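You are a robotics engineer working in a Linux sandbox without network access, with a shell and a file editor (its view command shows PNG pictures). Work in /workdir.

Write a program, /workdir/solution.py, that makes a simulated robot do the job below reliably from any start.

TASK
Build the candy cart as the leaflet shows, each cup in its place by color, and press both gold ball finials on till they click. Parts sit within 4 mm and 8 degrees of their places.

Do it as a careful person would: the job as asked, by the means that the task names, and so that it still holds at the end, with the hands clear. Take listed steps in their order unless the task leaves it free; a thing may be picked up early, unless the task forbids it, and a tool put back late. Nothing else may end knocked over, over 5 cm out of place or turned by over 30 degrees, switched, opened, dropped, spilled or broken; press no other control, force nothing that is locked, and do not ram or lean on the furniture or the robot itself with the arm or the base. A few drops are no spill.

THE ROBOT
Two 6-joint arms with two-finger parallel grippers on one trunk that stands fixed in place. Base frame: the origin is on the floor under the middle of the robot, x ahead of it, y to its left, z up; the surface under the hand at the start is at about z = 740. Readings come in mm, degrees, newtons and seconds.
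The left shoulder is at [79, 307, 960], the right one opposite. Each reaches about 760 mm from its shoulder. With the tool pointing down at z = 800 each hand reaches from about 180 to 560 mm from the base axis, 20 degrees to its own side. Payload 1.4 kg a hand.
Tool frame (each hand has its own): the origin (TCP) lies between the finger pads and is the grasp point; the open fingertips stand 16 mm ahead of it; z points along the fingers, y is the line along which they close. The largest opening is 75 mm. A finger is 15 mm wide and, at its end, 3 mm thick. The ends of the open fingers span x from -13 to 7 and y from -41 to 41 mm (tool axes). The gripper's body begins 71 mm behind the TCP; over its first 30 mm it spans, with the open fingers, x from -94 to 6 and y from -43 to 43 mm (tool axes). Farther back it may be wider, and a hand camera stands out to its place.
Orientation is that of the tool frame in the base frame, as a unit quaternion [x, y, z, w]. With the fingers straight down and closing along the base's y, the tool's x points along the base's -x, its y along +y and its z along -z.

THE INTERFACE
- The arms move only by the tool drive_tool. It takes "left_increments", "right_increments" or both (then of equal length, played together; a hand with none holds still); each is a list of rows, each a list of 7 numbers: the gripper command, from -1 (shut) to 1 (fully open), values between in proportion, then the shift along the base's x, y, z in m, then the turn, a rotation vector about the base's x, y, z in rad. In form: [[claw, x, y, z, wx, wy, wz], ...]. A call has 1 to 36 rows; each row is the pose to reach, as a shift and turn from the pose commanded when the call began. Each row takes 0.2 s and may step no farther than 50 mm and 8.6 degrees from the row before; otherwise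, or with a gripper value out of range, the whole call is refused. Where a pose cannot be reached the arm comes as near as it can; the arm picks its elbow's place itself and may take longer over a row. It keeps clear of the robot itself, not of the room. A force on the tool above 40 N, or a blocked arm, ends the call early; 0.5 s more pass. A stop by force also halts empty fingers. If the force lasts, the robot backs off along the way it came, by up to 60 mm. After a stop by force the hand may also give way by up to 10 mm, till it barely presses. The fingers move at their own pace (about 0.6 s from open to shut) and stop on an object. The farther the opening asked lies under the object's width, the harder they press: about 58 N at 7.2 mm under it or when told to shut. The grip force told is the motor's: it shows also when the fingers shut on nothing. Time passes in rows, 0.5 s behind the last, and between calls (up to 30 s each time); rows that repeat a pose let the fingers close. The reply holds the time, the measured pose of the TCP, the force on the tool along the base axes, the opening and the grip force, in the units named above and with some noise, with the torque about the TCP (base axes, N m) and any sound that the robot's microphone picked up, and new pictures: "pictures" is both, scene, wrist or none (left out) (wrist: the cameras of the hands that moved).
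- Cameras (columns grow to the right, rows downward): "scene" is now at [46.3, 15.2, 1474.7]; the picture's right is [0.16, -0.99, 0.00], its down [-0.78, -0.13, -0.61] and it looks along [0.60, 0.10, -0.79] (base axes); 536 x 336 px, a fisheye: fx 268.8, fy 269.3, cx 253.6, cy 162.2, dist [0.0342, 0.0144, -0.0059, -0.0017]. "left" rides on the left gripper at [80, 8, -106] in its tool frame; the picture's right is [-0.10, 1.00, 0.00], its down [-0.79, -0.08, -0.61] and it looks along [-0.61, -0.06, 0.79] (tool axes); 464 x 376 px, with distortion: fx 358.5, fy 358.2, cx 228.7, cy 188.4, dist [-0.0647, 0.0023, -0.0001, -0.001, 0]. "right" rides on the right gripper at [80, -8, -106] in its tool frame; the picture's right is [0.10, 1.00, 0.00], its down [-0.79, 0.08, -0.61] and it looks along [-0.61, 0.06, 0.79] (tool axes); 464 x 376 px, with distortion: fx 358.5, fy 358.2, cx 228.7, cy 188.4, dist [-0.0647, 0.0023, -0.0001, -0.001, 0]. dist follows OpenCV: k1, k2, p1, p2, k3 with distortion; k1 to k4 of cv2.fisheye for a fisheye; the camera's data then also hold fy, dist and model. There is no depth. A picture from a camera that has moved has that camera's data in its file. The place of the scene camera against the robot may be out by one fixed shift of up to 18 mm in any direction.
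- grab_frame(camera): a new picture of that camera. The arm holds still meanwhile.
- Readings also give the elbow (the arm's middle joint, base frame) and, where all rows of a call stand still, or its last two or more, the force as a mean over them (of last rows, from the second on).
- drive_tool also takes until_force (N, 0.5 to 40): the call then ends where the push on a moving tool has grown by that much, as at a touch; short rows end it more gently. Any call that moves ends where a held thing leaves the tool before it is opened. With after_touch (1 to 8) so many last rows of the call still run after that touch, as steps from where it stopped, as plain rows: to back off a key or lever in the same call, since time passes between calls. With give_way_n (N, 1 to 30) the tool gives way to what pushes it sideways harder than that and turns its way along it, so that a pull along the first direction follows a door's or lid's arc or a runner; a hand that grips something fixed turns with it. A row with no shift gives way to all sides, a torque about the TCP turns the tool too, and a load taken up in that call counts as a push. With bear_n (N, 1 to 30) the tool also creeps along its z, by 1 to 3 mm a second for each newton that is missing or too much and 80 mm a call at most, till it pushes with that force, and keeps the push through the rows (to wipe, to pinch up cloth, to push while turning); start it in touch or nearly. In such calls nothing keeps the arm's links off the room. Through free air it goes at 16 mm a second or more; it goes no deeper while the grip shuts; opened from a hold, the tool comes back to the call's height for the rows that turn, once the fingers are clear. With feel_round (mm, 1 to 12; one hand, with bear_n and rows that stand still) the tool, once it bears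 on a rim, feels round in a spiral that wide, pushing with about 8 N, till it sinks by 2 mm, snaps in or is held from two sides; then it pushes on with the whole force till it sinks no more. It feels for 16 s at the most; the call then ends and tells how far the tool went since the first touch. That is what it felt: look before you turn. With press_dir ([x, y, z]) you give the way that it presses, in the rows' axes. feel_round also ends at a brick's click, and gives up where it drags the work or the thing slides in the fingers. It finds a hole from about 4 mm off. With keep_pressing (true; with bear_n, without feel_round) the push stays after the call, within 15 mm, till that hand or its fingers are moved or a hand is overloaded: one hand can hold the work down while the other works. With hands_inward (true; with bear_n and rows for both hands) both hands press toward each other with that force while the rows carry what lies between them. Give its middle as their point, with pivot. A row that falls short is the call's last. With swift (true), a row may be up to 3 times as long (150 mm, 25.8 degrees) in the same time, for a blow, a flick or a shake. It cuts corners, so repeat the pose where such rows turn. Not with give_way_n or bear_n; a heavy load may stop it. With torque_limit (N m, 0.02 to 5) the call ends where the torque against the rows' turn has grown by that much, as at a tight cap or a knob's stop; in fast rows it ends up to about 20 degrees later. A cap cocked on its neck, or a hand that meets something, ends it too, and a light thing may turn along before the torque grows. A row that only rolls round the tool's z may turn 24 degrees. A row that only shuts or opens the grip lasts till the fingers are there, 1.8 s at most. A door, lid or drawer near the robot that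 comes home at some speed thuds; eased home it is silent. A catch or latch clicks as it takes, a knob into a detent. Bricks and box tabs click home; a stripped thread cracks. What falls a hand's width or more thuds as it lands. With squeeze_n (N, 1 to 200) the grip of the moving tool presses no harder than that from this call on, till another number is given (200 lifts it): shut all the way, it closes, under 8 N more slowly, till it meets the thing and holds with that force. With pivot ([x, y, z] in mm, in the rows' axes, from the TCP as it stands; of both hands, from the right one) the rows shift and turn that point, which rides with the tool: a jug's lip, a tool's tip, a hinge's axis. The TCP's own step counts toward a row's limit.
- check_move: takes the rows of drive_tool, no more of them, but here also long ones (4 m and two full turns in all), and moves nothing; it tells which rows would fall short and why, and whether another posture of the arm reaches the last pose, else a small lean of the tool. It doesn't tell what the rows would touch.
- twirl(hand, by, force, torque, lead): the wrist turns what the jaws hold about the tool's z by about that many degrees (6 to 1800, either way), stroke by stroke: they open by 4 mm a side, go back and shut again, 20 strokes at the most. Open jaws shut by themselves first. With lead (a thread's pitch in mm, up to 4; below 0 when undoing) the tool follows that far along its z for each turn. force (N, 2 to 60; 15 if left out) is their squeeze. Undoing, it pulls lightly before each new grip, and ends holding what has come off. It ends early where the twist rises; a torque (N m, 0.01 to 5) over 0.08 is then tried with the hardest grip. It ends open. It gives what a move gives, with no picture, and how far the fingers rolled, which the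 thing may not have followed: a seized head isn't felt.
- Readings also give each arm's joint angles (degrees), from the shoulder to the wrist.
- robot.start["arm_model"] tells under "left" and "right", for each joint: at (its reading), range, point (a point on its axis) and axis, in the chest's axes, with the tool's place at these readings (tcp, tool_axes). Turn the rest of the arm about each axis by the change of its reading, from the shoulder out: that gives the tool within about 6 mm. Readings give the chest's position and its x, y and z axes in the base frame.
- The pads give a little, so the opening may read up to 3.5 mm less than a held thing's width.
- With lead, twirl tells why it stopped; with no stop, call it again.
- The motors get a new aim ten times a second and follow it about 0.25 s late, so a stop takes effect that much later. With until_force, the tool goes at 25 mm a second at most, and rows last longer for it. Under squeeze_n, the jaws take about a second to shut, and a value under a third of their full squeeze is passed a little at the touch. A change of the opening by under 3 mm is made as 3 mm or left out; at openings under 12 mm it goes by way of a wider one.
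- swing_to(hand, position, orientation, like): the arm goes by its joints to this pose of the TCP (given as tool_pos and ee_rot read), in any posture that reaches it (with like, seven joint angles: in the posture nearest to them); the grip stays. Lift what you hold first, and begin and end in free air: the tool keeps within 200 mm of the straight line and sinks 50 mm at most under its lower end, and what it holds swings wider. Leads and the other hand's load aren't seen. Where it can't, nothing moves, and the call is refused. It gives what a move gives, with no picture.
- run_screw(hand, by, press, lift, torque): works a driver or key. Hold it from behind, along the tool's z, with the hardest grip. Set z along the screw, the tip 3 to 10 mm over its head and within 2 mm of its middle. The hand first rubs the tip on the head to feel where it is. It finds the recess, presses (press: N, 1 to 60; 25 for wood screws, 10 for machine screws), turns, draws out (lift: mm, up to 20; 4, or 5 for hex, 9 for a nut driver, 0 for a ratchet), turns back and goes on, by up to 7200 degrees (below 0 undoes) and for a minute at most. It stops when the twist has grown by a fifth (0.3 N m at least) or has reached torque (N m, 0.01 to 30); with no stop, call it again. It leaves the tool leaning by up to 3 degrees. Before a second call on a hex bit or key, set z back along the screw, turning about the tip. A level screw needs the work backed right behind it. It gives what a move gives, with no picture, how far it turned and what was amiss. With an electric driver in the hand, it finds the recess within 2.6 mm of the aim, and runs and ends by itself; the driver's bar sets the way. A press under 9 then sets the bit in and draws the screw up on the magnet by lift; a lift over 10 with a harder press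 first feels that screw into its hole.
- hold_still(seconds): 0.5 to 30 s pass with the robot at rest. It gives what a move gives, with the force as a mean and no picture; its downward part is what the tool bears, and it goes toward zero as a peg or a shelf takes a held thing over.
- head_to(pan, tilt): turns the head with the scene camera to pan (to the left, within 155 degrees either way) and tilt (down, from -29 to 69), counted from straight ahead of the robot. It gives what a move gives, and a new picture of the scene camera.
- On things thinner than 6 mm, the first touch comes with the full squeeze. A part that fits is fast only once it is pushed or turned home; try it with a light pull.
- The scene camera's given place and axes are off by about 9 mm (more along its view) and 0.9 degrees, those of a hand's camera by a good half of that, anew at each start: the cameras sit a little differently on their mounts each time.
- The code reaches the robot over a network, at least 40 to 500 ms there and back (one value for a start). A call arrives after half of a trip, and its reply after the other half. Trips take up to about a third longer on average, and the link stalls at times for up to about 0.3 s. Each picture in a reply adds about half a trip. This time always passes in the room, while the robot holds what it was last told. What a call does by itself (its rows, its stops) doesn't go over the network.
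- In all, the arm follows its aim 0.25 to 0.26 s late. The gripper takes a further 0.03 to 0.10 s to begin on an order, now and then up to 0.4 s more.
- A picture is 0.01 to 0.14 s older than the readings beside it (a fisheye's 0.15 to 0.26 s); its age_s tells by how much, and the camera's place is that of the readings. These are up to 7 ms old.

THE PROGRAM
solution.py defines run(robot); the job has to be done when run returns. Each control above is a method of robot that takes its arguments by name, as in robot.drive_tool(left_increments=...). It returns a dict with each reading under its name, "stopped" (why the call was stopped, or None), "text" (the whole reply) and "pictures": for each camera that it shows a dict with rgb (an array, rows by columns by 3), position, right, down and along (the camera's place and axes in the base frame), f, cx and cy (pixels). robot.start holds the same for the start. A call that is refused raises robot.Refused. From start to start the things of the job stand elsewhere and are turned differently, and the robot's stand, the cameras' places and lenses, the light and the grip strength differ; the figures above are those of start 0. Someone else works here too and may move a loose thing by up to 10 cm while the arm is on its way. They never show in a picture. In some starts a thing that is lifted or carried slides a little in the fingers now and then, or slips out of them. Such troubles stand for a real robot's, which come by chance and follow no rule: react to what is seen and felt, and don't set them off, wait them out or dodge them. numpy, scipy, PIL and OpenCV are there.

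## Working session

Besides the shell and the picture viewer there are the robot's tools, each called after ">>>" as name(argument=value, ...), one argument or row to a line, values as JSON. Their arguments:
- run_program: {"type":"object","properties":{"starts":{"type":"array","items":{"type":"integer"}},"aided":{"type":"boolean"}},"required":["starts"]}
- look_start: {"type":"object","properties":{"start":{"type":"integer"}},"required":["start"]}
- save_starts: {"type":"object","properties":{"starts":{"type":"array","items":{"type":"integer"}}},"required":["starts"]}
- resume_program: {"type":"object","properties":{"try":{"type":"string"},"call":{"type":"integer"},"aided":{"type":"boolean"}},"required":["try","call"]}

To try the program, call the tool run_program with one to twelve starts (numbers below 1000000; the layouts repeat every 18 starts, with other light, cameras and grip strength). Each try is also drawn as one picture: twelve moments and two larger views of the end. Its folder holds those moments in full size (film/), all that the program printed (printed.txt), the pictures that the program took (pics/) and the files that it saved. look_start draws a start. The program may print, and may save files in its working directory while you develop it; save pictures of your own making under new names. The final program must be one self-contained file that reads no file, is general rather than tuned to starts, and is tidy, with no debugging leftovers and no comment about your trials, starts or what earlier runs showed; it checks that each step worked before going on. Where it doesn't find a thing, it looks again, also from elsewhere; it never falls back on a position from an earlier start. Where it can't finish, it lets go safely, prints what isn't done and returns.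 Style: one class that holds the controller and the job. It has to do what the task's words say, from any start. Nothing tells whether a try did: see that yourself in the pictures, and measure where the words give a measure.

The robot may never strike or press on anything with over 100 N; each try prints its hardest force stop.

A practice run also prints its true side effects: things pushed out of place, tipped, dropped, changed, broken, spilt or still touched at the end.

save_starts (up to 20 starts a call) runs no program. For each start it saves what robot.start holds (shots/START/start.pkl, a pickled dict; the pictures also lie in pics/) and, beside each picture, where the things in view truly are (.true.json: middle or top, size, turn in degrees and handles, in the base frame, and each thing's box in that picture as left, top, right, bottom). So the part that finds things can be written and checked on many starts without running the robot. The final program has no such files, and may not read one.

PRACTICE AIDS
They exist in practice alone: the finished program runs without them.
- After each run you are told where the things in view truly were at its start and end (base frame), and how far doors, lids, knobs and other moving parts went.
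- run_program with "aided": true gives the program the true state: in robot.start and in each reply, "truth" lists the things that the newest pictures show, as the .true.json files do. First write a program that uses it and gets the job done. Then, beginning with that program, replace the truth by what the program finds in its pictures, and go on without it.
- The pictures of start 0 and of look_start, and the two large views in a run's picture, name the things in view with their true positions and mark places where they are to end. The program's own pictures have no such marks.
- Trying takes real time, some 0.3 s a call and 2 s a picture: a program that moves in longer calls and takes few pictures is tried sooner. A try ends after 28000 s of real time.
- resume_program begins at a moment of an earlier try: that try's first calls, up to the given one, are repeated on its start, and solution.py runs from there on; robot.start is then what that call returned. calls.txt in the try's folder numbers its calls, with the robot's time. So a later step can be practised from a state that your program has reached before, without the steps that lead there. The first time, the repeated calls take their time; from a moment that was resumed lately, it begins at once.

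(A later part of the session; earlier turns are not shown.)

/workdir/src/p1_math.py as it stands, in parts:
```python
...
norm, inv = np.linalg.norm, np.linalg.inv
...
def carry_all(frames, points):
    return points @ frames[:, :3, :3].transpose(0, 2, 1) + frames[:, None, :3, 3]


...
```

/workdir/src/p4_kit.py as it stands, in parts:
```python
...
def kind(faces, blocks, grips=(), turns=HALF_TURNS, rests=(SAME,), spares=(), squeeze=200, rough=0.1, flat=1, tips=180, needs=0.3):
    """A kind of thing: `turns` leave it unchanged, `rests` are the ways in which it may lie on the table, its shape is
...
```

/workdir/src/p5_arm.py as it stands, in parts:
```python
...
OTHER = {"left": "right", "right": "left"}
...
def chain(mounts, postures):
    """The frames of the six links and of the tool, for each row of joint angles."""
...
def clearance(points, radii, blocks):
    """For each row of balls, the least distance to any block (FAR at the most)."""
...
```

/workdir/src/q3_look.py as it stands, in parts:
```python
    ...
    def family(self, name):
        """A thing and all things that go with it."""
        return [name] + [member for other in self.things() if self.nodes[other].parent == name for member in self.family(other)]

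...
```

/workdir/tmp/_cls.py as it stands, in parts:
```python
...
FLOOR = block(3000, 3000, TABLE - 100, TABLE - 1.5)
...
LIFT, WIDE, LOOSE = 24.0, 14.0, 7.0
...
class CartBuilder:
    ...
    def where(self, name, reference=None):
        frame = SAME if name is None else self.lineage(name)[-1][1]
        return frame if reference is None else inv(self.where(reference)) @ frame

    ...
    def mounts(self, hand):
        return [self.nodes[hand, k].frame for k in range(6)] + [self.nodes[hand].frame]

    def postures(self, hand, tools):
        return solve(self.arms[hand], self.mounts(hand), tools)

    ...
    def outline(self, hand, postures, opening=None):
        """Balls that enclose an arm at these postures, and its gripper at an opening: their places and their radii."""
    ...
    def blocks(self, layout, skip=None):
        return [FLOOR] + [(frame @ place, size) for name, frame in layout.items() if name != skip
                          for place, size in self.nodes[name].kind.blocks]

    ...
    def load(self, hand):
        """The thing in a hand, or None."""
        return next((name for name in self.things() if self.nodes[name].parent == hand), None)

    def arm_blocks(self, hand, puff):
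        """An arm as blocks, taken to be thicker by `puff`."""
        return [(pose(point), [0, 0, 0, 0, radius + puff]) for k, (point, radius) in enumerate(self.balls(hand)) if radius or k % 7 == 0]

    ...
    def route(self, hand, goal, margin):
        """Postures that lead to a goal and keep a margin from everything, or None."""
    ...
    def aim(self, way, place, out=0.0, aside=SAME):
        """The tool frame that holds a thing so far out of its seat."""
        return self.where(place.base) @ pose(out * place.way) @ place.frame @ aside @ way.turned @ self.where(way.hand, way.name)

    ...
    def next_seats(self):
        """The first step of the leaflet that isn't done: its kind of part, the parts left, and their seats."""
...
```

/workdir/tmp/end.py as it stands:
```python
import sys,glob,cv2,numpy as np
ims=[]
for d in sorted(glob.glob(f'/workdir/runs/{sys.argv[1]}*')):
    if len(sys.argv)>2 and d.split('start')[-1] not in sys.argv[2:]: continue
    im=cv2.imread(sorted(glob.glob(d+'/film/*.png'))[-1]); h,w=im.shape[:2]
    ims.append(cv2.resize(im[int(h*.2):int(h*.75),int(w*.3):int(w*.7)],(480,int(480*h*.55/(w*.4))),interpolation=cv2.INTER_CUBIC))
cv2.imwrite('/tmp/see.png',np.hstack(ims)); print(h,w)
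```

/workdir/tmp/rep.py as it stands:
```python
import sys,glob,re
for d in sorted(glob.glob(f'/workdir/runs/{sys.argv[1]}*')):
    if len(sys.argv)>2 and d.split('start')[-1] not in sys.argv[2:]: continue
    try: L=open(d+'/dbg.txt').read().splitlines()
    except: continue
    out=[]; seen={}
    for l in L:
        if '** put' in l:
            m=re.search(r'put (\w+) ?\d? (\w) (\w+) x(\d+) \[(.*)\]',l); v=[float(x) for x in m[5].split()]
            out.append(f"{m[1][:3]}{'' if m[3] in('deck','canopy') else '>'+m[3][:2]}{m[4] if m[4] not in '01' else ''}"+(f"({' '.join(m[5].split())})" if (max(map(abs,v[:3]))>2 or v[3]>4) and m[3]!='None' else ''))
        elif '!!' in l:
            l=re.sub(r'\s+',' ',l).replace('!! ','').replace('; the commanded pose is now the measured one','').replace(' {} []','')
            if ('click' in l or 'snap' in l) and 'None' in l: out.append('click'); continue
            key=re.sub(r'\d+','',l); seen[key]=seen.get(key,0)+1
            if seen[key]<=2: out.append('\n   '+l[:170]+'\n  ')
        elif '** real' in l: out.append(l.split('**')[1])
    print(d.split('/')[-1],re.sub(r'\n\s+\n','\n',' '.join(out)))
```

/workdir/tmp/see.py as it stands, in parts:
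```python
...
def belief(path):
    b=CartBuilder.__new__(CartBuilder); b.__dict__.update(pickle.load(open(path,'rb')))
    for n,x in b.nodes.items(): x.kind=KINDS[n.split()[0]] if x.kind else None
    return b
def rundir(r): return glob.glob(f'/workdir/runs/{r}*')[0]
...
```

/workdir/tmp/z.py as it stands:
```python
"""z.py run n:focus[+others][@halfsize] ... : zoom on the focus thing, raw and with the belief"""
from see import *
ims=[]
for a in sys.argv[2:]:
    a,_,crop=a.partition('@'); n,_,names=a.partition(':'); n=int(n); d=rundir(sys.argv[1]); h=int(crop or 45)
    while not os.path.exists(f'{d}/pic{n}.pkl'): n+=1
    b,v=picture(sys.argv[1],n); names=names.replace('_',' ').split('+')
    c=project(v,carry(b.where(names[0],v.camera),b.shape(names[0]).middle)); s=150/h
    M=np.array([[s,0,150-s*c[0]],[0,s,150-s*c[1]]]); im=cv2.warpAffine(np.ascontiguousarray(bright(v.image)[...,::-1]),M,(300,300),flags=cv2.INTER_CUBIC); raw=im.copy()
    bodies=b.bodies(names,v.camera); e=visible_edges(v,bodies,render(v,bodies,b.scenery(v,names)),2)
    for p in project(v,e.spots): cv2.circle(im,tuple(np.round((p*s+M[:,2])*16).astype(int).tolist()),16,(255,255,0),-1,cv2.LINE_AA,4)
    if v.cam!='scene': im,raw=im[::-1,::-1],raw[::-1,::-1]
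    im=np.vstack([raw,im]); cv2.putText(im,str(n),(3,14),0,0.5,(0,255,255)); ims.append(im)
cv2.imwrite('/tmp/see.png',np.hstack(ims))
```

```bash
cd /workdir/tmp; export OMP_NUM_THREADS=1; grep -n -A14 "take pin" ../runs/035_start62/dbg.txt | head -40 | cut -c1-220; python3 rep.py 035 62 63 64 65 | cut -c1-260
```

```text
50:[110]  take pin 2 right #0 w12.7 cost 2.5 tilt 30 at [ 354.1 -352.8  767.4]
51-[114]  look r pin 2:0.87/48/11/6.8
52-[118]  look r pin 2:0.85/54/2/0.9
53-[125]  look r pin 2:0.80/42/1/1.0 pin 2:0.79/41/0/1.3
54-[125]   held 11.4 [-0.8 -0.   0.1 -0.  -0.2 -0. ]
55-[127]  look r deck:0.66/757/7/3.3 pin 2:0.77/44/0/0.4 pin 2:0.74/47/0/0.3
56-[129]  look r deck:0.75/593/7/1.6 pin 2:0.74/43/0/0.9 pin 2:0.74/46/0/1.8
57-[135]   adv 7.3 [-0.1  0.4 13.1  0.7] -> [-0.3 -0.7  7.8  0.5] 7.8
58-[136]   adv 2.3 [-0.3 -0.7  7.8  0.5] -> [-0.2 -0.6  3.3  0.4] 3.3
59-[137]   adv -2.0 [-0.2 -0.6  3.3  0.4] -> [ 0.3 -0.4 -1.2  0.4] -1.2
60-[138]  look r deck:0.69/762/1/0.2 pin 2:0.67/45/0/0.2 pin 2:0.63/50/1/3.5
61-[138]   in hand [-1.2 -0.   0.3  0.1 -0.6  0.1]
62-[142]  look r deck:0.78/482/1/0.7 pin 2:0.68/48/2/2.2
63-[142] ** put pin 2 r deck x1 [ 0.1  0.4 -0.2  1.9]
64-[142] == step pin t=282
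65:[142]  take pin 1 right #13 w12.7 cost 4.5 tilt 5 at [ 417.1 -162.1  772. ]
66-[145]  look r pin 1:0.00/0/0/0.0
67-[145] !! TROUBLE the pin 1 isn't where it was
68-[145] == step pin t=292
69-[148]  look s deck:0.64/185/0/3.3
70-[159]   find pin 1 4 True [ 416.9 -162.1  740. ] -> [ 416.9 -162.1  740. ] [0. 0. 1.]
71-[159] !! at pin 1 None [ 416.9 -162.1  754.5] x [ 1. -0. -0.] y [ 0.  1. -0.] z [0. 0. 1.]
72:[159]  take pin 1 right #13 w12.7 cost 4.5 tilt 5 at [ 417.2 -162.1  772. ]
73-[162]  look r pin 1:0.00/0/0/0.0 deck:0.38/61/0/0.1
74-[162] !! TROUBLE the pin 1 isn't where it was
75-[162] == step pin t=341
76-[165]  look s deck:0.66/191/0/3.4
77-[176]   find pin 1 4 True [ 416.9 -162.1  740. ] -> [ 416.9 -162.1  740. ] [0. 0. 1.]
78-[176] !! at pin 1 None [ 416.9 -162.1  754.5] x [ 1. -0. -0.] y [ 0.  1. -0.] z [0. 0. 1.]
79:[176]  take pin 1 right #13 w12.7 cost 4.6 tilt 5 at [ 417.2 -162.1  772. ]
80-[179]  look r pin 1:0.00/0/0/0.0
81-[179] !! TROUBLE the pin 1 isn't where it was
82-[179] == step pin t=389
83-[182]  look s deck:0.66/190/0/3.4
84-[193]   find pin 1 4 True [ 416.9 -162.1  740. ] -> [ 416.9 -162.1  740. ] [0. 0. 1.]
85-[193] !! at pin 1 None [ 416.9 -162.1  754.5] x [ 1. -0. -0.] y [ 0.  1. -0.] z [0. 0. 1.]
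86:[193]  take pin 1 right #13 w12.7 cost 4.7 tilt 5 at [ 417.2 -162.1  772. ]
87-[196]  look r pin 1:0.00/0/0/0.0
88-[196] !! TROUBLE the pin 1 isn't where it was
89-[196] == step pin t=437
035_start62 dec>No whe whe pin 
   [145] TROUBLE the pin 1 isn't where it was
   [159] at pin 1 None [ 416.9 -162.1 754.5] x [ 1. -0. -0.] y [ 0. 1. -0.] z [0. 0. 1.]
   [162] TROUBLE the pin 1 isn't where it was
   [176] at pin 1 None [ 416.9 -162.1 754.5] x [ 1. -0. -0.] y [ 0. 1. -0.] z [0. 0. 1.]
    real 942 cpu 234
035_start63 dec>No whe whe pin>st pin2 pin han 
   [270] TROUBLE the right arm has no free way
   tea>No tea ora pur rai rai upr upr can click bal2 click bal boa  real 1573 cpu 220
035_start64 dec>No whe whe pin pin3 han tea ora pur rai rai upr2 upr2 can2 click bal 
   [601] TROUBLE the right arm has no free way
   bal>No bal>No click bal2 boa  real 1705 cpu 261
035_start65 dec>No whe3 whe2 pin pin han tea ora2(-0.4 0.5 2.2 2.1) pur rai rai4 upr3 upr3 
   [616] TROUBLE the right arm can't reach
   [617] TROUBLE the right arm has no free way
   [618] TROUBLE the right arm has no free way
   can>No can click bal click bal2 boa3 
   [857] TROUBLE no arm can fit the orange
   [869] find orange 3 False [422.5 49.9 802.9] -> [422.5 49.9 802.9] [ 0.1 -0. 1. ]
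   [895] find orange 14 False [422.4 49.5 803.1] -> [422.4 49.5 803.1] [ 0.1 -0. 1. ]
   [895] at orange deck [423.4 48.9 820.1] x [ 0.7 0.7 -0. ] y [-0.7 0.7 0.1] z [ 0.1 -0. 1. ]
   [895] TROUBLE no arm can fit the orange
   [907] at orange deck [423.4 48.9 820.1] x [ 0.7 0.7 -0. ] y [-0.7 0.7 0.1] z [ 0.1 -0. 1. ]
   [919] at orange deck [423.4 48.9 820. ] x [ 0.7 0.7 -0. ] y [-0.7 0.7 0.1] z [ 0.1 -0. 1. ]
   [931] at orange deck [423.4 48.9 820. ] x [ 0.7 0.7 -0. ] y [-0.7 0.7 0.1] z [ 0.1 -0. 1. ]
   [943] find orange 3 False [422.4 49.6 803. ] -> [422.4 49.6 803. ] [ 0.1 -0. 1. ]
    real 2602 cpu 518
```

```bash
cd /workdir/tmp; export OMP_NUM_THREADS=1; python3 see.py 035_start62 145:pin_1,deck,stand,board,wheel_1,wheel_2 145:none 114:pin_2
```

```text
(no output)
```

View /tmp/see.png

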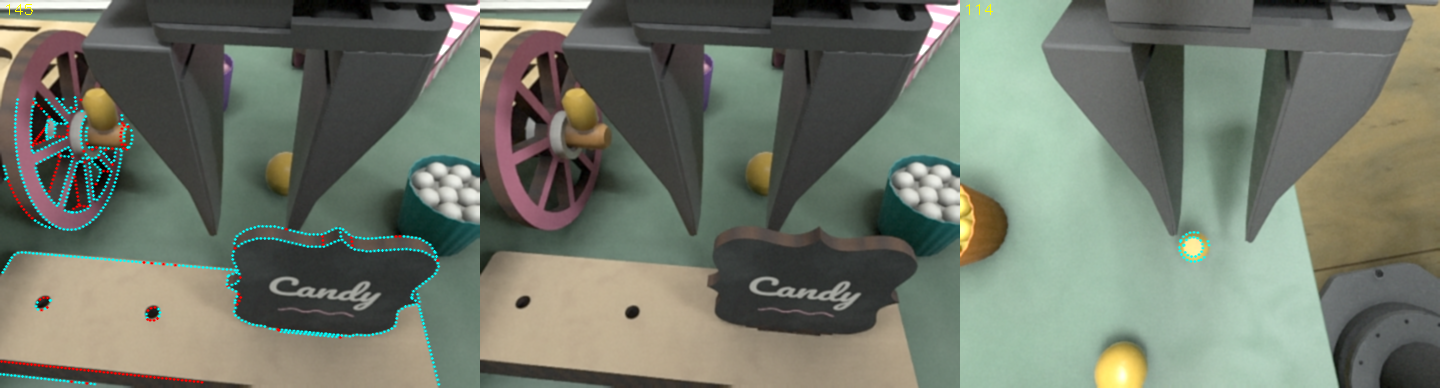

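```bash
cd /workdir/tmp; export OMP_NUM_THREADS=1; for x in 63:270 64:601 65:616; do s=${x%:*}; n=${x#*:}; echo == $x; grep -n -B9 -A6 -m1 "^\[$n\] !! TROUBLE" ../runs/035_start$s/dbg.txt | cut -c1-200; done; sed -n 1,142p ../src/p5_arm.py | grep -n -A12 "def grip_stations\|def penalty\|def crowding"
```

```text
== 63:270
114-[252]   in hand [-1.2  0.1  0.9  0.   0.2  0.1]
115-[256]  look l deck:0.78/556/7/3.0 handle:0.69/181/3/2.3
116-[256] ** put handle l deck x1 [ 0.4 -0.8  0.7  0.3]
117-[256] == step teal t=478
118-[256]  take teal right #5 w44 cost 1.4 tilt 20 at [ 470.  -241.1  774.5]
119-[260]  look r teal:0.48/231/2/2.7
120-[262]  look r teal:0.48/240/1/1.4
121-[270]  look r teal:0.40/263/1/0.8 teal:0.40/263/1/0.8
122-[270]   held 42.3 [-1.3  0.   0.5  1.1 -1.   0.1]
123:[270] !! TROUBLE the right arm has no free way
124-[270] == step teal t=507
125-[273]  look r teal:0.40/262/1/0.4 teal:0.40/262/0/0.4
126-[278]  look r teal:0.51/236/1/1.3
127-[278] ** put teal r None x0 [-1.2  0.4 -0.   0. ]
128-[278]  take teal right #6 w44 cost 1.4 tilt 30 at [ 468.2 -242.8  773.9]
129-[281]  look r teal:0.51/227/2/1.6
== 64:601
274-[586]   in hand [ 0.7 -0.  -1.1  0.4  2.1 -1.6]
275-[590]  look r canopy:0.81/1253/6/2.0 ball 1:0.81/57/1/1.3
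276-[590] ** put ball 1 r canopy x1 [-0.2  0.  -0.5  0.3]
277-[590] == step ball t=986
278-[590]  take ball 2 right #5 w23 cost 2.5 tilt 20 at [ 426.3 -325.8  758.5]
279-[593]  look r ball 2:0.86/58/0/1.3
280-[596]  look r ball 2:0.82/59/9/2.1
281-[601]  look r ball 2:0.60/51/1/0.9 ball 2:0.61/52/0/0.9
282-[601]   held 22.0 [ 0.4 -0.   1.5  0.9 -0.3 -0.5]
283:[601] !! TROUBLE the right arm has no free way
284-[601] == step ball t=1005
285-[604]  look r ball 2:0.60/52/0/0.3 ball 2:0.59/53/0/0.5
286-[609]  look r ball 2:0.86/58/0/2.3
287-[609] ** put ball 2 r None x0 [0.4 1.3 0.  0. ]
288-[609]  take ball 2 right #4 w23 cost 2.1 tilt 10 at [ 426.7 -326.7  758.9]
289-[612]  look r ball 2:0.85/57/4/2.5
== 65:616
294-[596]  look r deck:0.78/166/0/0.2 upright 2:0.83/105/0/0.1 upright 2:0.83/105/0/0.2
295-[596]   in hand [-2.4  0.   0.9 -0.2  0.2  0. ]
296-[600]  look l deck:0.66/81/1/0.8 upright 2:0.83/148/1/1.3
297-[601]  look r deck:0.77/164/0/0.3 upright 2:0.75/162/1/1.1
298-[601] ** put upright 2 l deck x3 [-0.1  0.1  0.1  0.1]
299-[601] == step canopy t=976
300-[601]  take canopy right #21 w22 cost 1.3 tilt 30 at [ 604.9 -263.2  780.6]
301-[605]  look r canopy:0.51/815/18/3.8 canopy:0.84/832/25/9.1
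302-[607]  look r canopy:0.84/801/45/3.4
303:[616] !! TROUBLE the right arm can't reach
304-[616] == step canopy t=1002
305-[617] !! TROUBLE the right arm has no free way
306-[617] == step canopy t=1004
307-[618] !! TROUBLE the right arm has no free way
308-[618] == step canopy t=1007
309-[619] !! TROUBLE the right arm has no free way
93:def grip_stations(shape, frame, out):
94-    """Tool frames by grip and turn for a thing at a frame: on it, drawn back from it, and with it moved by `out`."""
95-    tools = frame @ shape.turns[None] @ np.array([grip.frame for grip in shape.grips])[:, None]
96-    backs = np.array([[shift(z=-part * (grip.depth + HOVER)) for part in (0, 0.35, 1)] for grip in shape.grips])
97-    lifts = np.array([pose(part * out) for part in (0.5, 1)])
98-    return np.concatenate([tools[:, :, None] @ backs[:, None], lifts @ tools[:, :, None]], 2)
99-
100-
101:def penalty(margin):
102-    """The cost of keeping only so many mm or degrees from a limit."""
103-    return np.where(margin > 1, 4 / np.maximum(margin, 1), np.inf)
104-
105-
106-def softness(mounts, postures):
107-    """The cost of pressing down in these postures, by how far the arm gives for each newton."""
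108-    frames = chain(mounts, postures)
109-    levers = np.cross(frames[:, :6, :3, 2], frames[:, 6:, :3, 3] - frames[:, :6, :3, 3])[..., 2]
110-    return 2 * np.maximum((levers ** 2 / STIFFNESS).sum(1) - 4.5, 0)
111-
112-
113:def crowding(shape, frame, stations, blocks, play, wanted=True):
114-    """The cost of how near the gripper, opened by `play`, comes to blocks at the stations of each grip and turn."""
115-    costs, own = np.full(stations.shape[:2], np.inf), [(frame @ place, size) for place, size in shape.blocks]
116-    for width in {grip.width for grip in shape.grips}:
117-        chosen = np.isinf(costs) & wanted & np.array([grip.width == width for grip in shape.grips])[:, None]
118-        places, radii = gripper_balls(round(min(width + play, 75)))
119-        points = carry_all(stations[chosen].reshape(-1, 4, 4), places)
120-        touching = clearance(points, radii, own).reshape(-1, 5)[:, :3].min(1) < 1
121-        costs[chosen] = penalty(clearance(points, radii, blocks).reshape(-1, 5).min(1) * ~touching)
122-    return costs
123-
124-
125-def clearance(points, radii, blocks):
```

```bash
cd /workdir/tmp; export OMP_NUM_THREADS=1; cat > nf.py <<'E'
from see import *
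def parts(b,hand,P):
    arm=b.arms[hand]; name=b.load(hand); pts,r=b.outline(hand,P,max(arm.opening,arm.width))
    body=np.flatnonzero(r)[len(arm.balls):]
    own=(norm(pts[:,body,None]-pts[:,None,:6],axis=3)-r[body,None]-r[:6]).min((1,2))-8
    things={n:b.where(n) for n in b.things() if n not in b.family(hand)}
    fr=chain(b.mounts(hand),P)[:,6]@b.where(name,hand)
    for k in range(len(pts)):
        d={n:round(float(min(clearance(pts[k:k+1],r,b.blocks({n:f})[1:])[0],clearance(carry_all(fr[k:k+1],b.nodes[name].kind.hull),0,b.blocks({n:f})[1:])[0])),1) for n,f in things.items()}
        print('   own %.1f'%own[k],'tip %.1f'%np.degrees(np.arccos(fr[k,2,2])),{n:v for n,v in d.items() if v<20},'other %.0f'%clearance(pts[k:k+1],r,b.arm_blocks(OTHER[hand],10))[0], 'floor %.1f'%min(clearance(pts[k:k+1],r,[FLOOR])[0],clearance(carry_all(fr[k:k+1],b.nodes[name].kind.hull),0,[FLOOR])[0]))
if __name__=='__main__':
  for run,ck in [a.split(':') for a in sys.argv[1:]]:
    b=belief(f'{rundir(run)}/ck{ck}.pkl'); part,names,seats=b.next_seats(); (hand,way),=b.ways.items(); arm=b.arms[hand]
    print(run,ck,way.name,hand,arm.posture,b.where(way.name)[:3,3])
    for place in seats[:2]+[way.origin]:
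        tool=b.aim(way,place,place.depth+10 if place.base else LIFT); (goal,),(room,)=b.postures(hand,tool)
        print(' goal',goal,'room %.1f'%room,[b.route(hand,goal,m) is not None for m in (25,12,6)]); parts(b,hand,np.array([arm.posture,goal]))
E
python3 nf.py 035_start63:270 035_start64:601 035_start65:616; sed -n 1,92p ../src/p5_arm.py; sed -n 125,142p ../src/p5_arm.py
```

```text
035_start63 270 teal right [  6.59  32.8  105.58  21.54  87.98  11.51] [ 472.   -239.49  761.32]
 goal [26.38 74.78 13.76 71.28 83.55  0.88] room -99.0 [True, True, True]
   own 192.0 tip 0.5 {} other 60 floor 22.7
   own 107.3 tip 0.1 {'deck': 9.7} other 60 floor 60.0
 goal [  8.02  46.05  81.1   66.8   98.68 148.86] room -30.9 [True, True, True]
   own 192.0 tip 0.5 {} other 60 floor 22.7
   own 197.6 tip 0.0 {} other 60 floor 25.5
035_start64 601 ball 2 right [ -2.74  28.11 115.08  22.95 104.58  56.61] [ 434.63 -326.97  767.83]
 goal [37.92 66.01 13.73 78.94 84.63 -5.85] room -99.0 [True, True, True]
   own 225.6 tip 0.7 {} other 60 floor 29.2
   own 83.1 tip 0.1 {'canopy': -1.1} other 60 floor 60.0
 goal [ -7.69  28.28 115.88  22.49  72.13 -50.14] room 59.1 [True, True, True]
   own 225.6 tip 0.7 {} other 60 floor 29.2
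   own 213.2 tip 0.0 {} other 60 floor 25.5
035_start65 616 canopy right [  0.42  75.02  29.6   68.89  62.53 -84.06] [ 609.86 -261.55  757.26]
 goal [ 47.58  31.21  68.16  46.79 100.11  12.88] room 41.2 [True, True, True]
   own 187.2 tip 0.1 {} other 60 floor 1.5
   own 181.0 tip 0.1 {'upright 1': 9.5, 'upright 2': 9.5} other 60 floor 60.0
 goal [  0.38  80.13  13.74  79.66  62.52 -84.09] room -99.0 [True, True, True]
   own 187.2 tip 0.1 {} other 60 floor 1.5
   own 169.5 tip 0.1 {} other 60 floor 25.6
# ---------------------------------------------------------------- the arms

HANDS = ("left", "right")
OTHER = {"left": "right", "right": "left"}
JOINTS = [0, 1, 3, 4, 5, 6]
FAR, HOVER = 60.0, 10.0
STIFFNESS = np.array([80, 80, 80, 12, 12, 12]) * 1000.0


def read_tool(reply, hand):
    return pose(reply[hand + "_tool_pos"], Rotation.from_quat(reply[hand + "_ee_rot"]).as_matrix())


def chain(mounts, postures):
    """The frames of the six links and of the tool, for each row of joint angles."""
    frames, frame = [], SAME
    for mount, angles in zip(mounts, np.radians(np.atleast_2d(postures)).T):
        spin = np.tile(SAME, (len(angles), 1, 1))
        spin[:, 0, 0] = spin[:, 1, 1] = np.cos(angles)
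        spin[:, 1, 0], spin[:, 0, 1] = np.sin(angles), -np.sin(angles)
        frame = frame @ mount @ spin
        frames.append(frame)
    return np.stack(frames + [frame @ mounts[6]], 1)


def bends(arm, tools):
    """The six angles by which an arm of the drawn size is bent when its tool is at these frames."""
    wrist = tools[:, :3, :3] @ arm.wrist + tools[:, :3, 3] - arm.foot
    swing = np.arctan2(wrist[:, 1], wrist[:, 0])
    outward = np.c_[np.cos(swing), np.sin(swing), np.zeros(len(swing))]
    across, along = tools[:, :3, 0], tools[:, :3, 2]
    pitch = np.arctan2((along * outward).sum(1), -along[:, 2])
    side = np.arcsin(np.clip(outward[:, 0] * along[:, 1] - outward[:, 1] * along[:, 0], -1, 1))
    inward = -np.cos(pitch)[:, None] * outward - np.sin(pitch)[:, None] * Z
    roll = np.arctan2((across * np.cross(along, inward)).sum(1), (across * inward).sum(1))
    offset, upper, fore, link = arm.lengths
    out, up = norm(wrist[:, :2], axis=1) - offset - link * np.sin(pitch), wrist[:, 2] + link * np.cos(pitch)
    span = np.hypot(out, up)
    elbow = np.arccos(np.clip((upper ** 2 + fore ** 2 - span ** 2) / (2 * upper * fore), -1, 1))
    shoulder = np.arctan2(up, out) + np.arccos(np.clip((upper ** 2 + span ** 2 - fore ** 2) / (2 * upper * span), -1, 1))
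    return np.degrees(np.c_[swing, shoulder, elbow, pitch - shoulder - elbow, side, roll])


def solve(arm, mounts, tools):
    """Joint angles for these tool frames, and how many degrees they keep from the joints' ends (below 0: out of reach)."""
    aims = tools = np.reshape(tools, (-1, 4, 4))
    middle = arm.limits.mean(1)
    for _ in range(4):
        postures = wrap(arm.start + arm.signs * (bends(arm, aims) - arm.bent) - middle) + middle
        miss = inv(chain(mounts, postures)[:, 6]) @ tools
        aims = aims @ miss
    room = np.minimum(postures - arm.limits[:, 0], arm.limits[:, 1] - postures).min(1)
    return postures, np.where(norm(miss[:, :3, 3], axis=1) < 1, room, -99)


def make_arm(start, hand):
    """An arm's chain of mounts, and balls that enclose it as (link, place on the link, radius)."""
    model, chest = start["arm_model"][hand], pose(start["chest position"], np.transpose(start["chest axes"]))
    posture, points = np.array(model["at"])[JOINTS], carry(chest, model["point"])[JOINTS]
    axes = unit(np.array(model["axis"])[JOINTS] @ chest[:3, :3].T)
    tool = chest @ pose(model["tcp"], Rotation.from_matrix(np.transpose(model["tool_axes"])).as_matrix())
    links = [pose(point) @ aligning(Z, axis) for point, axis in zip(points, axes)]
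    mounts = [inv(a) @ b @ turn(Z, -angle) for a, b, angle in zip([SAME] + links, links + [tool], [*posture, 0])]
    _, shoulder, elbow, knuckle, motor, housing = points
    wrist, foot = housing + axes[5] * (axes[5] @ (motor - housing)), np.r_[points[0, :2], shoulder[2]]
    arm = SimpleNamespace(mounts=mounts, start=posture, limits=np.array(model["range"])[JOINTS], foot=foot,
                          wrist=carry(inv(tool), wrist), lengths=norm(np.diff([foot, shoulder, elbow, knuckle, wrist], axis=0), axis=1))
    arm.bent = bends(arm, tool[None])[0]
    arm.signs = np.sign(np.diag(wrap(bends(arm, chain(mounts, posture + np.eye(6))[:, 6]) - arm.bent)))
    rise = np.cross(unit(knuckle - elbow), axes[2])
    balls = [(1, shoulder + part * (elbow - shoulder), 46) for part in np.linspace(0, 1, 6)]
    balls += [(2, elbow + part * (knuckle - elbow) + 60 * (1 - part) * rise, 46) for part in np.linspace(0, 1, 7)]
    balls += [(3, wrist + 1.3 * (motor - wrist), 42), (3, (knuckle + motor) / 2, 42), (3, wrist, 40)]
    arm.balls = [(link, carry(inv(links[link]), point), radius) for link, point, radius in balls]
    return arm


@functools.cache
def gripper_balls(opening):
    """Balls that enclose the gripper and its camera, with points over the fingers: their places and their radii."""
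    balls = [(x, y, -80, 22) for x in (-76, -44, -12) for y in (-32, 0, 32)]
    balls += [(x, side * (opening / 2 + 10), -68, 17) for x in (-78, -55, -32, -9) for side in (-1, 1)]
    balls += [(-44, 0, -135, 36), (-44, 0, -108, 36), (5, 0, -128, 14), (30, 0, -124, 14), (55, 0, -120, 15), (86, 0, -114, 27)]
    sections = finger_sections(opening)[::-1]
    for z in (15.3, 14, 10, 5, 0, -6, -12, -19, -27, -36, -46, -58):
        corners = np.array([[np.interp(-z, -sections[:, 0, 2], values) for values in corner.T] for corner in sections.transpose(1, 0, 2)])
        count = int(np.ceil((corners[1, 0] - corners[0, 0]) / 9)) + 1
        points = np.vstack([np.linspace(corners[2], corners[3], count), np.linspace(corners[0], corners[1], count)[::2]])
        balls += [(x, side * y, z, 0) for x, y, z in points for side in (-1, 1)]
    return np.array(balls)[:, :3], np.array(balls)[:, 3]


def clearance(points, radii, blocks):
    """For each row of balls, the least distance to any block (FAR at the most)."""
    flat, sizes = points.reshape(-1, 3), np.broadcast_to(radii, points.shape[:2]).ravel()
    least, low, high = np.full(len(flat), FAR), flat.T - sizes - FAR / 2, flat.T + sizes + FAR / 2
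    lowest, highest = low.min(1, initial=1e9), high.max(1, initial=-1e9)
    for frame, (a, b, c, corner, puff) in blocks:
        extent = np.abs(frame[:3, :3]) @ [a + corner, b + corner, c] + puff
        first, last = frame[:3, 3] - extent, frame[:3, 3] + extent
        if (first < highest).all() and (last > lowest).all():
            near = np.flatnonzero((low[2] < last[2]) & (high[1] > first[1]) & (low[1] < last[1]))
            near = near[(high[0, near] > first[0]) & (low[0, near] < last[0])]
            x, y, z = (np.abs((flat[near] - frame[:3, 3]) @ frame[:3, :3]) - [a, b, c]).T
            side = np.hypot(np.maximum(x, 0), np.maximum(y, 0)) + np.minimum(np.maximum(x, y), 0) - corner
            distance = np.hypot(np.maximum(side, 0), np.maximum(z, 0)) + np.minimum(np.maximum(side, z), 0)
            least[near] = np.minimum(least[near], distance - puff - sizes[near])
    return least.reshape(points.shape[:2]).min(1)
```

```bash
cd /workdir/tmp; export OMP_NUM_THREADS=1; python3 end.py 035 60 61 63 64 65; cp /tmp/see.png /tmp/a.png; grep -n "orange" ../runs/035_start65/dbg.txt | cut -c1-170 | sed -n 1,40p
```

```text
400 640
138:[296] == step orange t=477
139:[296]  take orange right #4 w44 cost 1.2 tilt 10 at [ 418.4 -331.9  774.9]
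140:[299]  look r orange:0.55/233/4/2.1
141:[301]  look r orange:0.55/233/4/1.3
142:[308]  look r orange:0.47/253/1/0.7 orange:0.47/250/0/0.6
144:[310]  look r deck:0.88/402/2/1.5 orange:0.42/248/0/0.7 orange:0.41/249/0/0.8
145:[312]  look r deck:0.87/431/2/0.8 orange:0.42/249/0/0.3 orange:0.43/249/0/0.5
147:[316]  look r deck:0.86/415/1/0.4 orange:0.41/248/3/0.7 orange:0.40/252/0/0.8
148:[324]   swing orange 1.8 1 [0.3 0.3 9.3 0.7] -> [ 0.7 -1.8  2.3  0.5]
151:[327]  look r deck:0.72/1206/5/1.4 orange:0.27/231/5/2.1 orange:0.36/231/2/7.7
153:[331]  look r deck:0.86/477/18/2.6 orange:0.33/220/5/2.5
154:[331] ** put orange r deck x2 [-0.4  0.5  2.2  2.1]
161:[346]  look l deck:0.84/474/4/1.7 purple:0.42/253/1/1.0 purple:0.43/250/1/1.0 orange:0.27/273/3/2.3
162:[348]  look l deck:0.85/441/1/0.2 purple:0.38/242/0/0.4 purple:0.40/255/4/6.9 orange:0.23/349/7/0.7
165:[351]  look l deck:0.59/1141/4/1.0 purple:0.40/212/0/1.2 purple:0.41/209/0/1.4 orange:0.24/358/6/1.6
167:[355]  look l deck:0.85/511/3/1.1 purple:0.47/196/1/1.2 orange:0.33/293/27/1.5
175:[370]  look l deck:0.88/254/6/2.2 rail 1:0.62/238/0/0.4 rail 1:0.63/243/0/0.4 orange:0.28/221/2/1.2
176:[372]  look l deck:0.86/267/2/0.6 rail 1:0.64/233/0/0.3 rail 1:0.64/237/0/0.3 orange:0.29/242/2/1.9
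180:[383]  look l deck:0.61/1329/1/0.6 rail 1:0.66/227/0/0.2 rail 1:0.64/233/0/0.1 orange:0.24/242/2/1.9
182:[387]  look l deck:0.74/365/6/2.4 rail 1:0.67/254/0/0.7 orange:0.29/217/2/2.2
190:[403]  look l deck:0.80/158/1/0.9 rail 2:0.64/249/0/0.3 rail 2:0.64/246/0/0.4 orange:0.26/189/1/0.9
191:[405]  look l deck:0.74/165/7/1.5 rail 2:0.63/252/0/0.1 rail 2:0.63/250/0/0.1 orange:0.24/181/3/1.2
193:[411]  look l deck:0.80/144/5/1.4 rail 2:0.66/245/0/0.2 rail 2:0.65/247/0/0.2 orange:0.23/212/2/1.0
197:[420]  look l deck:0.71/164/6/1.5 rail 2:0.66/243/0/0.1 rail 2:0.65/248/0/0.1 orange:0.22/203/2/1.0
199:[423]  look l deck:0.83/113/9/1.6 rail 2:0.71/247/1/0.2 rail 2:0.70/256/0/0.3 orange:0.24/216/2/0.8
201:[429]  look l deck:0.76/157/3/1.0 rail 2:0.66/247/0/0.1 rail 2:0.66/243/0/0.0 orange:0.26/192/2/0.8
204:[438]  look l deck:0.58/1254/2/1.8 rail 2:0.66/246/0/0.2 rail 2:0.66/246/0/0.2 orange:0.28/215/2/0.6
207:[442]  look l deck:0.78/154/2/0.7 rail 2:0.66/246/0/0.2 rail 2:0.67/246/0/0.2 orange:0.30/210/4/0.9
209:[448]  look l deck:0.77/161/1/0.5 rail 2:0.65/248/0/0.4 rail 2:0.66/245/0/0.4 orange:0.23/191/3/0.6
212:[455]  look l deck:0.55/1147/2/0.3 rail 2:0.65/238/0/0.2 rail 2:0.66/236/0/0.3 orange:0.27/191/3/1.0
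215:[458]  look l deck:0.55/1103/2/1.7 rail 2:0.64/235/0/0.4 rail 2:0.65/234/0/0.4 orange:0.27/183/3/1.0
218:[461]  look l deck:0.54/1071/2/0.6 rail 2:0.66/235/1/0.4 rail 2:0.66/233/0/0.4 orange:0.28/184/4/1.1
221:[463]  look l deck:0.54/1076/1/0.4 rail 2:0.66/232/1/0.3 rail 2:0.65/237/0/0.2 orange:0.27/185/3/1.2
224:[468]  look l deck:0.83/106/3/1.5 rail 2:0.68/261/0/0.3 orange:0.28/196/3/1.0
283:[582]  look r deck:0.80/151/1/1.1 upright 2:0.75/131/18/3.7 upright 2:0.83/139/1/5.6 orange:0.32/82/7/2.1
285:[585]  look r deck:0.81/152/1/0.3 upright 2:0.81/128/0/0.1 upright 2:0.81/128/0/0.4 orange:0.28/85/3/1.5
288:[591]  look r deck:0.76/168/1/0.6 upright 2:0.83/109/0/0.1 upright 2:0.83/109/0/0.3 orange:0.32/81/8/1.1
322:[651]  look l deck:0.71/273/2/2.3 canopy:0.78/825/1/1.4 canopy:0.79/823/1/1.4 orange:0.28/88/3/3.3
324:[654]  look l deck:0.72/275/0/0.1 canopy:0.79/848/4/1.0 canopy:0.78/859/0/1.0 orange:0.28/91/4/5.6
326:[660]  look l deck:0.72/271/0/0.2 canopy:0.79/844/3/1.0 canopy:0.78/860/0/1.0 orange:0.32/92/4/3.7
```

View /tmp/a.png

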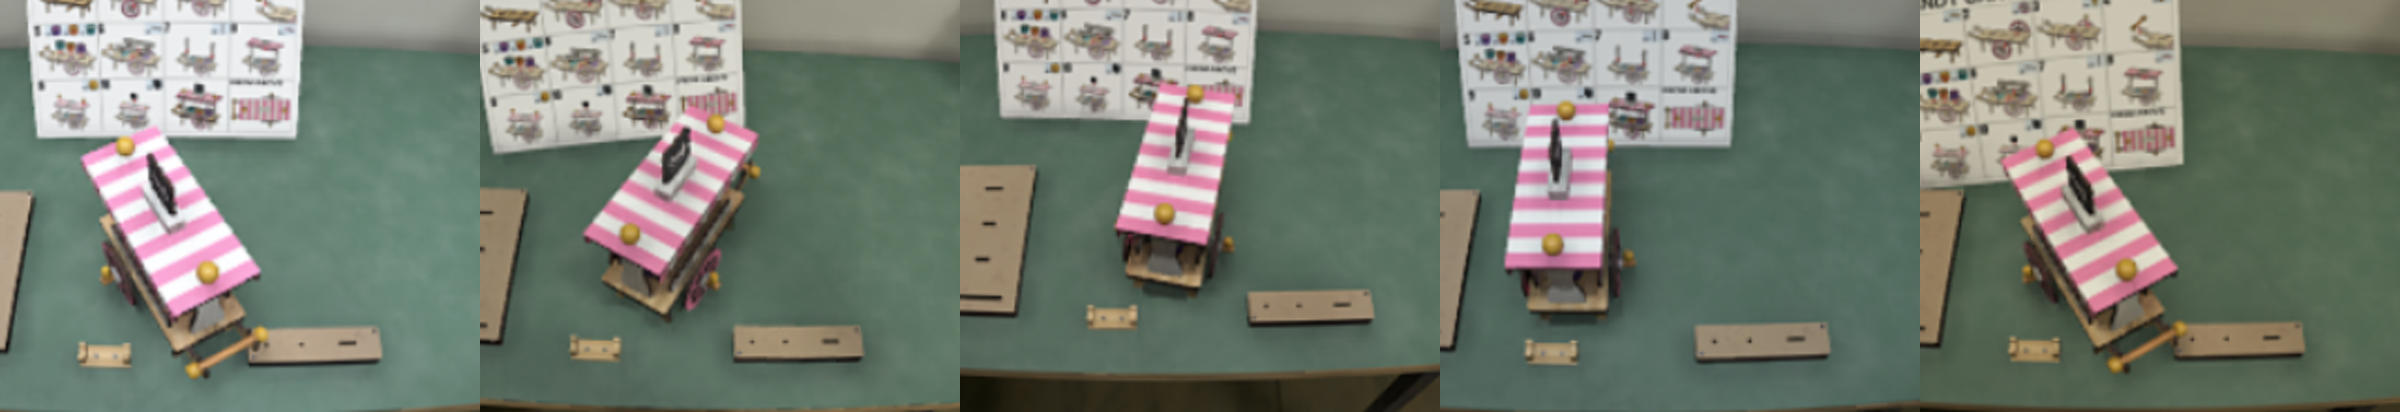

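```bash
cd /workdir/tmp; export OMP_NUM_THREADS=1; python3 z.py 035_start65 301:orange@75 327:orange@75 331:orange@75 348:orange@75 370:orange@70 651:orange@45; cat ../src/p3_vision.py | sed -n 1,235p
```

```text
# ---------------------------------------------------------------- fitting shapes to pictures
# A body is (mesh, frame), with the frame given in the camera's axes.

MAT = (84, 104, 87)


def make_view(picture):
    """A picture without its lens distortion, with the gradients that the edge fits need."""
    height, width = picture["rgb"].shape[:2]
    lens = np.array([[picture["f"], 0, picture["cx"]], [0, picture.get("fy", picture["f"]), picture["cy"]], [0, 0, 1.0]])
    dist = np.array(picture.get("dist", np.zeros(5)), float)
    fisheye = picture.get("model") == "fisheye"
    f = picture["f"] * (1.15 if fisheye else 1)
    size = (int(width * 1.6), int(height * 1.45)) if fisheye else (width + 16, height + 12)
    centre = np.array([picture["cx"] / width * size[0], picture["cy"] / height * size[1]])
    pinhole = np.array([[f, 0, centre[0]], [0, f, centre[1]], [0, 0, 1.0]])
    u, v = (cv2.fisheye if fisheye else cv2).initUndistortRectifyMap(lens, dist, np.eye(3), pinhole, size, cv2.CV_32FC1)
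    image = cv2.remap(picture["rgb"].astype(np.float32), u, v, cv2.INTER_CUBIC, borderMode=cv2.BORDER_REPLICATE)
    image = cv2.GaussianBlur(np.maximum(image, 0), (0, 0), 0.7)
    level = cv2.GaussianBlur(image.mean(2), (0, 0), 2.0)[..., None] + 20
    slopes = [cv2.Scharr(image, cv2.CV_32F, a, 1 - a) / 32 for a in (1, 0)]
    axes = Rotation.from_matrix(np.array([picture[k] for k in ("right", "down", "along")]).T).as_matrix()
    return SimpleNamespace(image=image, level=level, slopes=slopes, f=f, centre=centre, size=np.array(size),
                           valid=(u > 1) & (u < width - 2) & (v > 1) & (v < height - 2),
                           frame=pose(picture["position"], axes))


def project(view, points):
    return points[..., :2] / np.maximum(points[..., 2:], 1.0) * view.f + view.centre


def rays(view, pixels):
    flat = (np.asarray(pixels, float) - view.centre) / view.f
    return np.concatenate([flat, np.ones(flat.shape[:-1] + (1,))], -1)


def pick(image, pixels):
    """Values of an image between its pixels."""
    flat = pixels.reshape(len(pixels), -1, 2).astype(np.float32)
    values = cv2.remap(image, flat, None, cv2.INTER_LINEAR, borderMode=cv2.BORDER_REPLICATE)
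    return values.reshape(pixels.shape[:-1] + (-1,))


def render(view, bodies, onto=None):
    """Draws bodies: for each pixel its nearness (1 / depth) and the face seen there (0 is the bare table)."""
    if onto is None:
        onto = SimpleNamespace(near=np.zeros(view.valid.shape, np.float32), face=np.zeros(view.valid.shape, np.int32),
                               colours=np.array([MAT], float), patches=np.zeros(1, int))
    near, seen, colours, patches, firsts = onto.near.copy(), onto.face.copy(), [onto.colours], [onto.patches], []
    across, down = [((np.arange(n) - c) / view.f).astype(np.float32) for n, c in zip(view.size, view.centre)]
    for mesh, frame in bodies:
        first = sum(map(len, patches))
        firsts.append(first)
        points, normals = carry(frame, mesh.points), mesh.normals @ frame[:3, :3].T
        offsets = (normals * carry(frame, mesh.anchors)).sum(1)
        colours.append(mesh.colours * (0.48 + 0.52 * np.maximum(normals @ view.frame[2, :3], -0.2))[:, None])
        patches.append(mesh.patches + first)
        pixels = np.c_[project(view, points), points[:, 2]]
        low, high = [op.reduceat(pixels[mesh.corners], mesh.starts) for op in (np.minimum, np.maximum)]
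        boxes = np.c_[np.maximum(low[:, :2], 0), np.minimum(high[:, :2] + 2, view.size)].astype(int)
        fine = np.round(np.clip(pixels[:, :2], -3e4, 3e4) * 16).astype(np.int32)
        for k in np.flatnonzero((offsets < 0) & (low[:, 2] > 8) & (boxes[:, :2] < boxes[:, 2:]).all(1)):
            x0, y0, x1, y1 = boxes[k]
            mask = np.zeros((y1 - y0, x1 - x0), np.uint8)
            cv2.fillPoly(mask, [fine[loop] - (16 * x0, 16 * y0) for loop in mesh.loops[k]], 1, shift=4)
            a, b, c = (normals[k] / offsets[k]).tolist()
            nearness = np.minimum((a * across[x0:x1] + c) + b * down[y0:y1, None], 1 / low[k, 2])
            front = (nearness > near[y0:y1, x0:x1]) & mask.view(bool)
            near[y0:y1, x0:x1][front] = nearness[front]
            seen[y0:y1, x0:x1][front] = first + k
    return SimpleNamespace(near=near, face=seen, colours=np.vstack(colours), patches=np.concatenate(patches), firsts=firsts)


def tinted(colours):
    """Colours with their tint enlarged, since light and shade change it least."""
    grey = colours.mean(-1, keepdims=True)
    return grey + 2.5 * (colours - grey)


def visible_edges(view, bodies, drawn, spacing):
    """Points along the edges that the drawing shows, with their normals and the step in colour expected there."""
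    found = []
    for (mesh, frame), first in zip(bodies, drawn.firsts):
        points = carry(frame, mesh.points)
        front = ((mesh.normals @ frame[:3, :3].T) * carry(frame, mesh.anchors)).sum(1) < 0
        one, two = front[mesh.sides.T]
        edges = np.flatnonzero(np.where(mesh.smooth, one != two, one | two) & (points[mesh.ends, 2] > 8).all(1))
        a, b = points[mesh.ends[edges].T]
        runs = project(view, b) - project(view, a)
        lengths = np.minimum(norm(runs, axis=1), 900) + 1e-6
        marks = np.arange(spacing / 2, lengths.sum(), spacing)
        k = np.searchsorted(np.cumsum(lengths), marks)
        part = 1 - (np.cumsum(lengths)[k] - marks) / lengths[k]
        spots = a[k] + part[:, None] * (b - a)[k]
        normals = unit(runs[k, ::-1] * [1, -1])
        beside = np.round(project(view, spots) + np.array([-1.7, 1.7])[:, None, None] * normals).astype(int)
        u, v = np.clip(beside, 0, view.size - 1).transpose(2, 0, 1)
        faces = drawn.face[v, u]
        patches, own = drawn.patches[faces], mesh.patches[mesh.sides[edges[k]].T] + first
        mine = (patches == own[0]) | (patches == own[1])
        keep = (view.valid[v, u] & (drawn.near[v, u] * (spots[:, 2] - np.where(mine, 12, 3)) < 1)).all(0)
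        keep &= (patches[0] != patches[1]) & mine.any(0)
        colours = drawn.colours[faces]
        step = tinted(colours[1] - colours[0]) / (colours.mean((0, 2))[:, None] + 20)
        found.append([value[keep] for value in (spots, normals, step, edges[k], part)])
    spots, normals, step, edges, part = map(np.concatenate, zip(*found))
    return SimpleNamespace(spots=spots, normals=normals, step=step, edges=edges, part=part)


def edge_strength(view, edges, pixels):
    """How well the picture shows each edge at its row of pixels (0 to 1), and the size of the gradient there."""
    gx, gy = pick(view.slopes[0], pixels), pick(view.slopes[1], pixels)
    nx, ny = edges.normals.T[:, :, None, None]
    across, along = tinted(gx * nx + gy * ny), tinted(gy * nx - gx * ny)
    size = np.sqrt((across ** 2).sum(2)) + 1e-6
    contrast = size / pick(view.level, pixels)[..., 0]
    agreement = (across * unit(edges.step)[:, None]).sum(2) / size
    doubt = 0.1 + 0.6 * np.exp(-(edges.step ** 2).sum(1) / 0.25)[:, None]
    straight = size ** 2 / (size ** 2 + 2 * (along ** 2).sum(2))
    return contrast ** 2 / (contrast ** 2 + 0.006) * straight * (doubt + (1 - doubt) * np.clip(agreement + 0.3, 0, 1)), size


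def edge_peaks(view, edges, reach):
    """The three likeliest places of each edge along its normal: offsets in pixels, and strengths."""
    offsets = np.arange(-reach - 1, reach + 2.0)
    pixels = project(view, edges.spots)[:, None] + offsets[:, None] * edges.normals[:, None]
    strength, size = edge_strength(view, edges, pixels)
    before, here, after = size[:, :-2], size[:, 1:-1], size[:, 2:]
    strength = strength[:, 1:-1] * ((here >= before) & (here > after))
    places = offsets[1:-1] + np.clip((after - before) / (2 * np.maximum(2 * here - before - after, 1e-6)), -0.5, 0.5)
    best = np.argsort(-strength, axis=1)[:, :3]
    return np.take_along_axis(places, best, 1), np.take_along_axis(strength, best, 1)


def edge_jacobian(view, frame, local, normals):
    """How far each edge point moves along its normal for a step of the frame."""
    points = carry(frame, local)
    slope = np.c_[normals, -(normals * points[:, :2]).sum(1) / points[:, 2]] * (view.f / points[:, 2:])
    slope = slope @ frame[:3, :3]
    return np.c_[slope, np.cross(local, slope)]


def match_weights(misses, strengths, width):
    """Shares each edge among its peaks: the mean miss and how much it counts."""
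    likely = strengths * np.exp(-0.5 * (misses / width) ** 2)
    total = likely.sum(1) + 1e-9
    return (likely * misses).sum(1) / total, total / (total + 0.25)


def settle(view, edges, drawn_at, frame, guess, stiffness, reach):
    """Moves a frame till the edges, which were drawn at another frame, lie on the picture's."""
    local = carry(inv(drawn_at), edges.spots)
    edges = SimpleNamespace(spots=carry(frame, local), normals=edges.normals, step=edges.step)
    origin = project(view, edges.spots)
    places, strengths = edge_peaks(view, edges, reach)
    for width in np.geomspace(max(reach / 2, 1.2), 0.8, 4 + reach):
        now = ((project(view, carry(frame, local)) - origin) * edges.normals).sum(1)
        misses, weights = match_weights(places - now[:, None], strengths, width)
        jacobian = edge_jacobian(view, frame, local, edges.normals)
        weighted = jacobian.T * weights / (1.5 * width) ** 2
        information = weighted @ jacobian + stiffness
        frame = moved(frame, np.linalg.solve(information, weighted @ misses + stiffness @ step_between(frame, guess)))
    off = step_between(frame, guess)
    hits = (strengths * np.exp(-0.5 * (places - now[:, None]) ** 2)).max(1)
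    return SimpleNamespace(frame=frame, cov=inv(information), score=hits.mean(), count=len(hits), strain=off @ stiffness @ off)


def best_shifts(view, edges, reach, count):
    """The shifts in the picture at which the edges match best."""
    stride = 2 if reach > 8 else 1
    steps = np.arange(-(reach // stride), reach // stride + 1) * stride
    shifts = np.stack(np.meshgrid(steps, steps), -1).reshape(-1, 2)
    some = np.linspace(0, len(edges.spots) - 1, min(len(edges.spots), 130)).astype(int)
    few = SimpleNamespace(normals=edges.normals[some], step=edges.step[some])
    scores = edge_strength(view, few, project(view, edges.spots[some])[:, None] + shifts)[0].mean(0)
    table = cv2.GaussianBlur(scores.reshape(len(steps), -1), (0, 0), 0.7)
    peaks = np.flatnonzero(table == cv2.dilate(table, np.ones((5, 5))))
    return shifts[peaks[np.argsort(-table.ravel()[peaks])[:count]]]


def merit(result):
    return result.score - 0.004 * result.strain


def fit(view, parts, guess, cov, behind=None, search=0, start=None):
    """Fits rigid parts, each a (mesh, place), whose common frame is near `guess` with covariance `cov`.

    `behind` is a drawing of everything else; `search` is how many pixels the guess may be off.
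    The result holds the frame, its covariance and a score: the share of the edges that were found.
    """
    stiffness = inv(cov)
    result = SimpleNamespace(frame=guess if start is None else start)
    for k, reach in enumerate((12, 6, 4, 3)[0 if search > 15 else 1 if search else 2:]):
        frame = result.frame
        bodies = [(mesh, frame @ place) for mesh, place in parts]
        edges = visible_edges(view, bodies, render(view, bodies, behind), 3.0)
        if len(edges.spots) < 8:
            return SimpleNamespace(frame=guess, cov=cov, score=0.0, count=0, strain=0.0)
        starts = [frame]
        if search and not k:
            depth = np.median(edges.spots[:, 2])
            starts = [shift(*(s * depth / view.f)) @ frame for s in best_shifts(view, edges, int(search), 4)]
        result = max((settle(view, edges, frame, begin, guess, stiffness, reach) for begin in starts), key=merit)
    return result


# ---------------------------------------------------------------- searching the table by colour

WORKPLACE = np.array([(165, -580), (860, 580)])


def around(frame):
    """The part of the workplace in which to look for a thing that was last at this frame."""
    return np.clip(frame[:2, 3], WORKPLACE[0] + 170, WORKPLACE[1] - 170) + [[-170], [170]]


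def balanced(view):
    """The logarithm of a picture that is balanced on the green mat."""
    logs = np.log(view.image + 10)
    excess = np.where(view.valid, logs[..., 1] - np.maximum(logs[..., 0], logs[..., 2]), -1)
    green = excess >= min(0.06, np.percentile(excess, 97))
    return logs - np.float32(np.median(logs[green], 0) - np.log(np.add(MAT, 10)))


def likeness(tones, colour):
    """How much each pixel looks like a colour, or like its pixel in a drawing (0 to 1)."""
    wanted, third = np.log(np.float32(colour) + 10), np.full(3, 1 / 3, np.float32)
    miss, vivid = tones - wanted, wanted - np.log(np.float32(MAT) + 10)
    light, leeway = miss @ third, 0.012 + 0.25 * (vivid ** 2 @ third - (vivid @ third) ** 2)
    return np.exp((light ** 2 - miss ** 2 @ third) / leeway - light ** 2 / 0.4)


def make_sight(view, camera, drawn):
    """What a search needs of a picture: how well the known things explain each pixel, and up to what height they hide it."""
    tones, (width, height) = balanced(view), view.size
```

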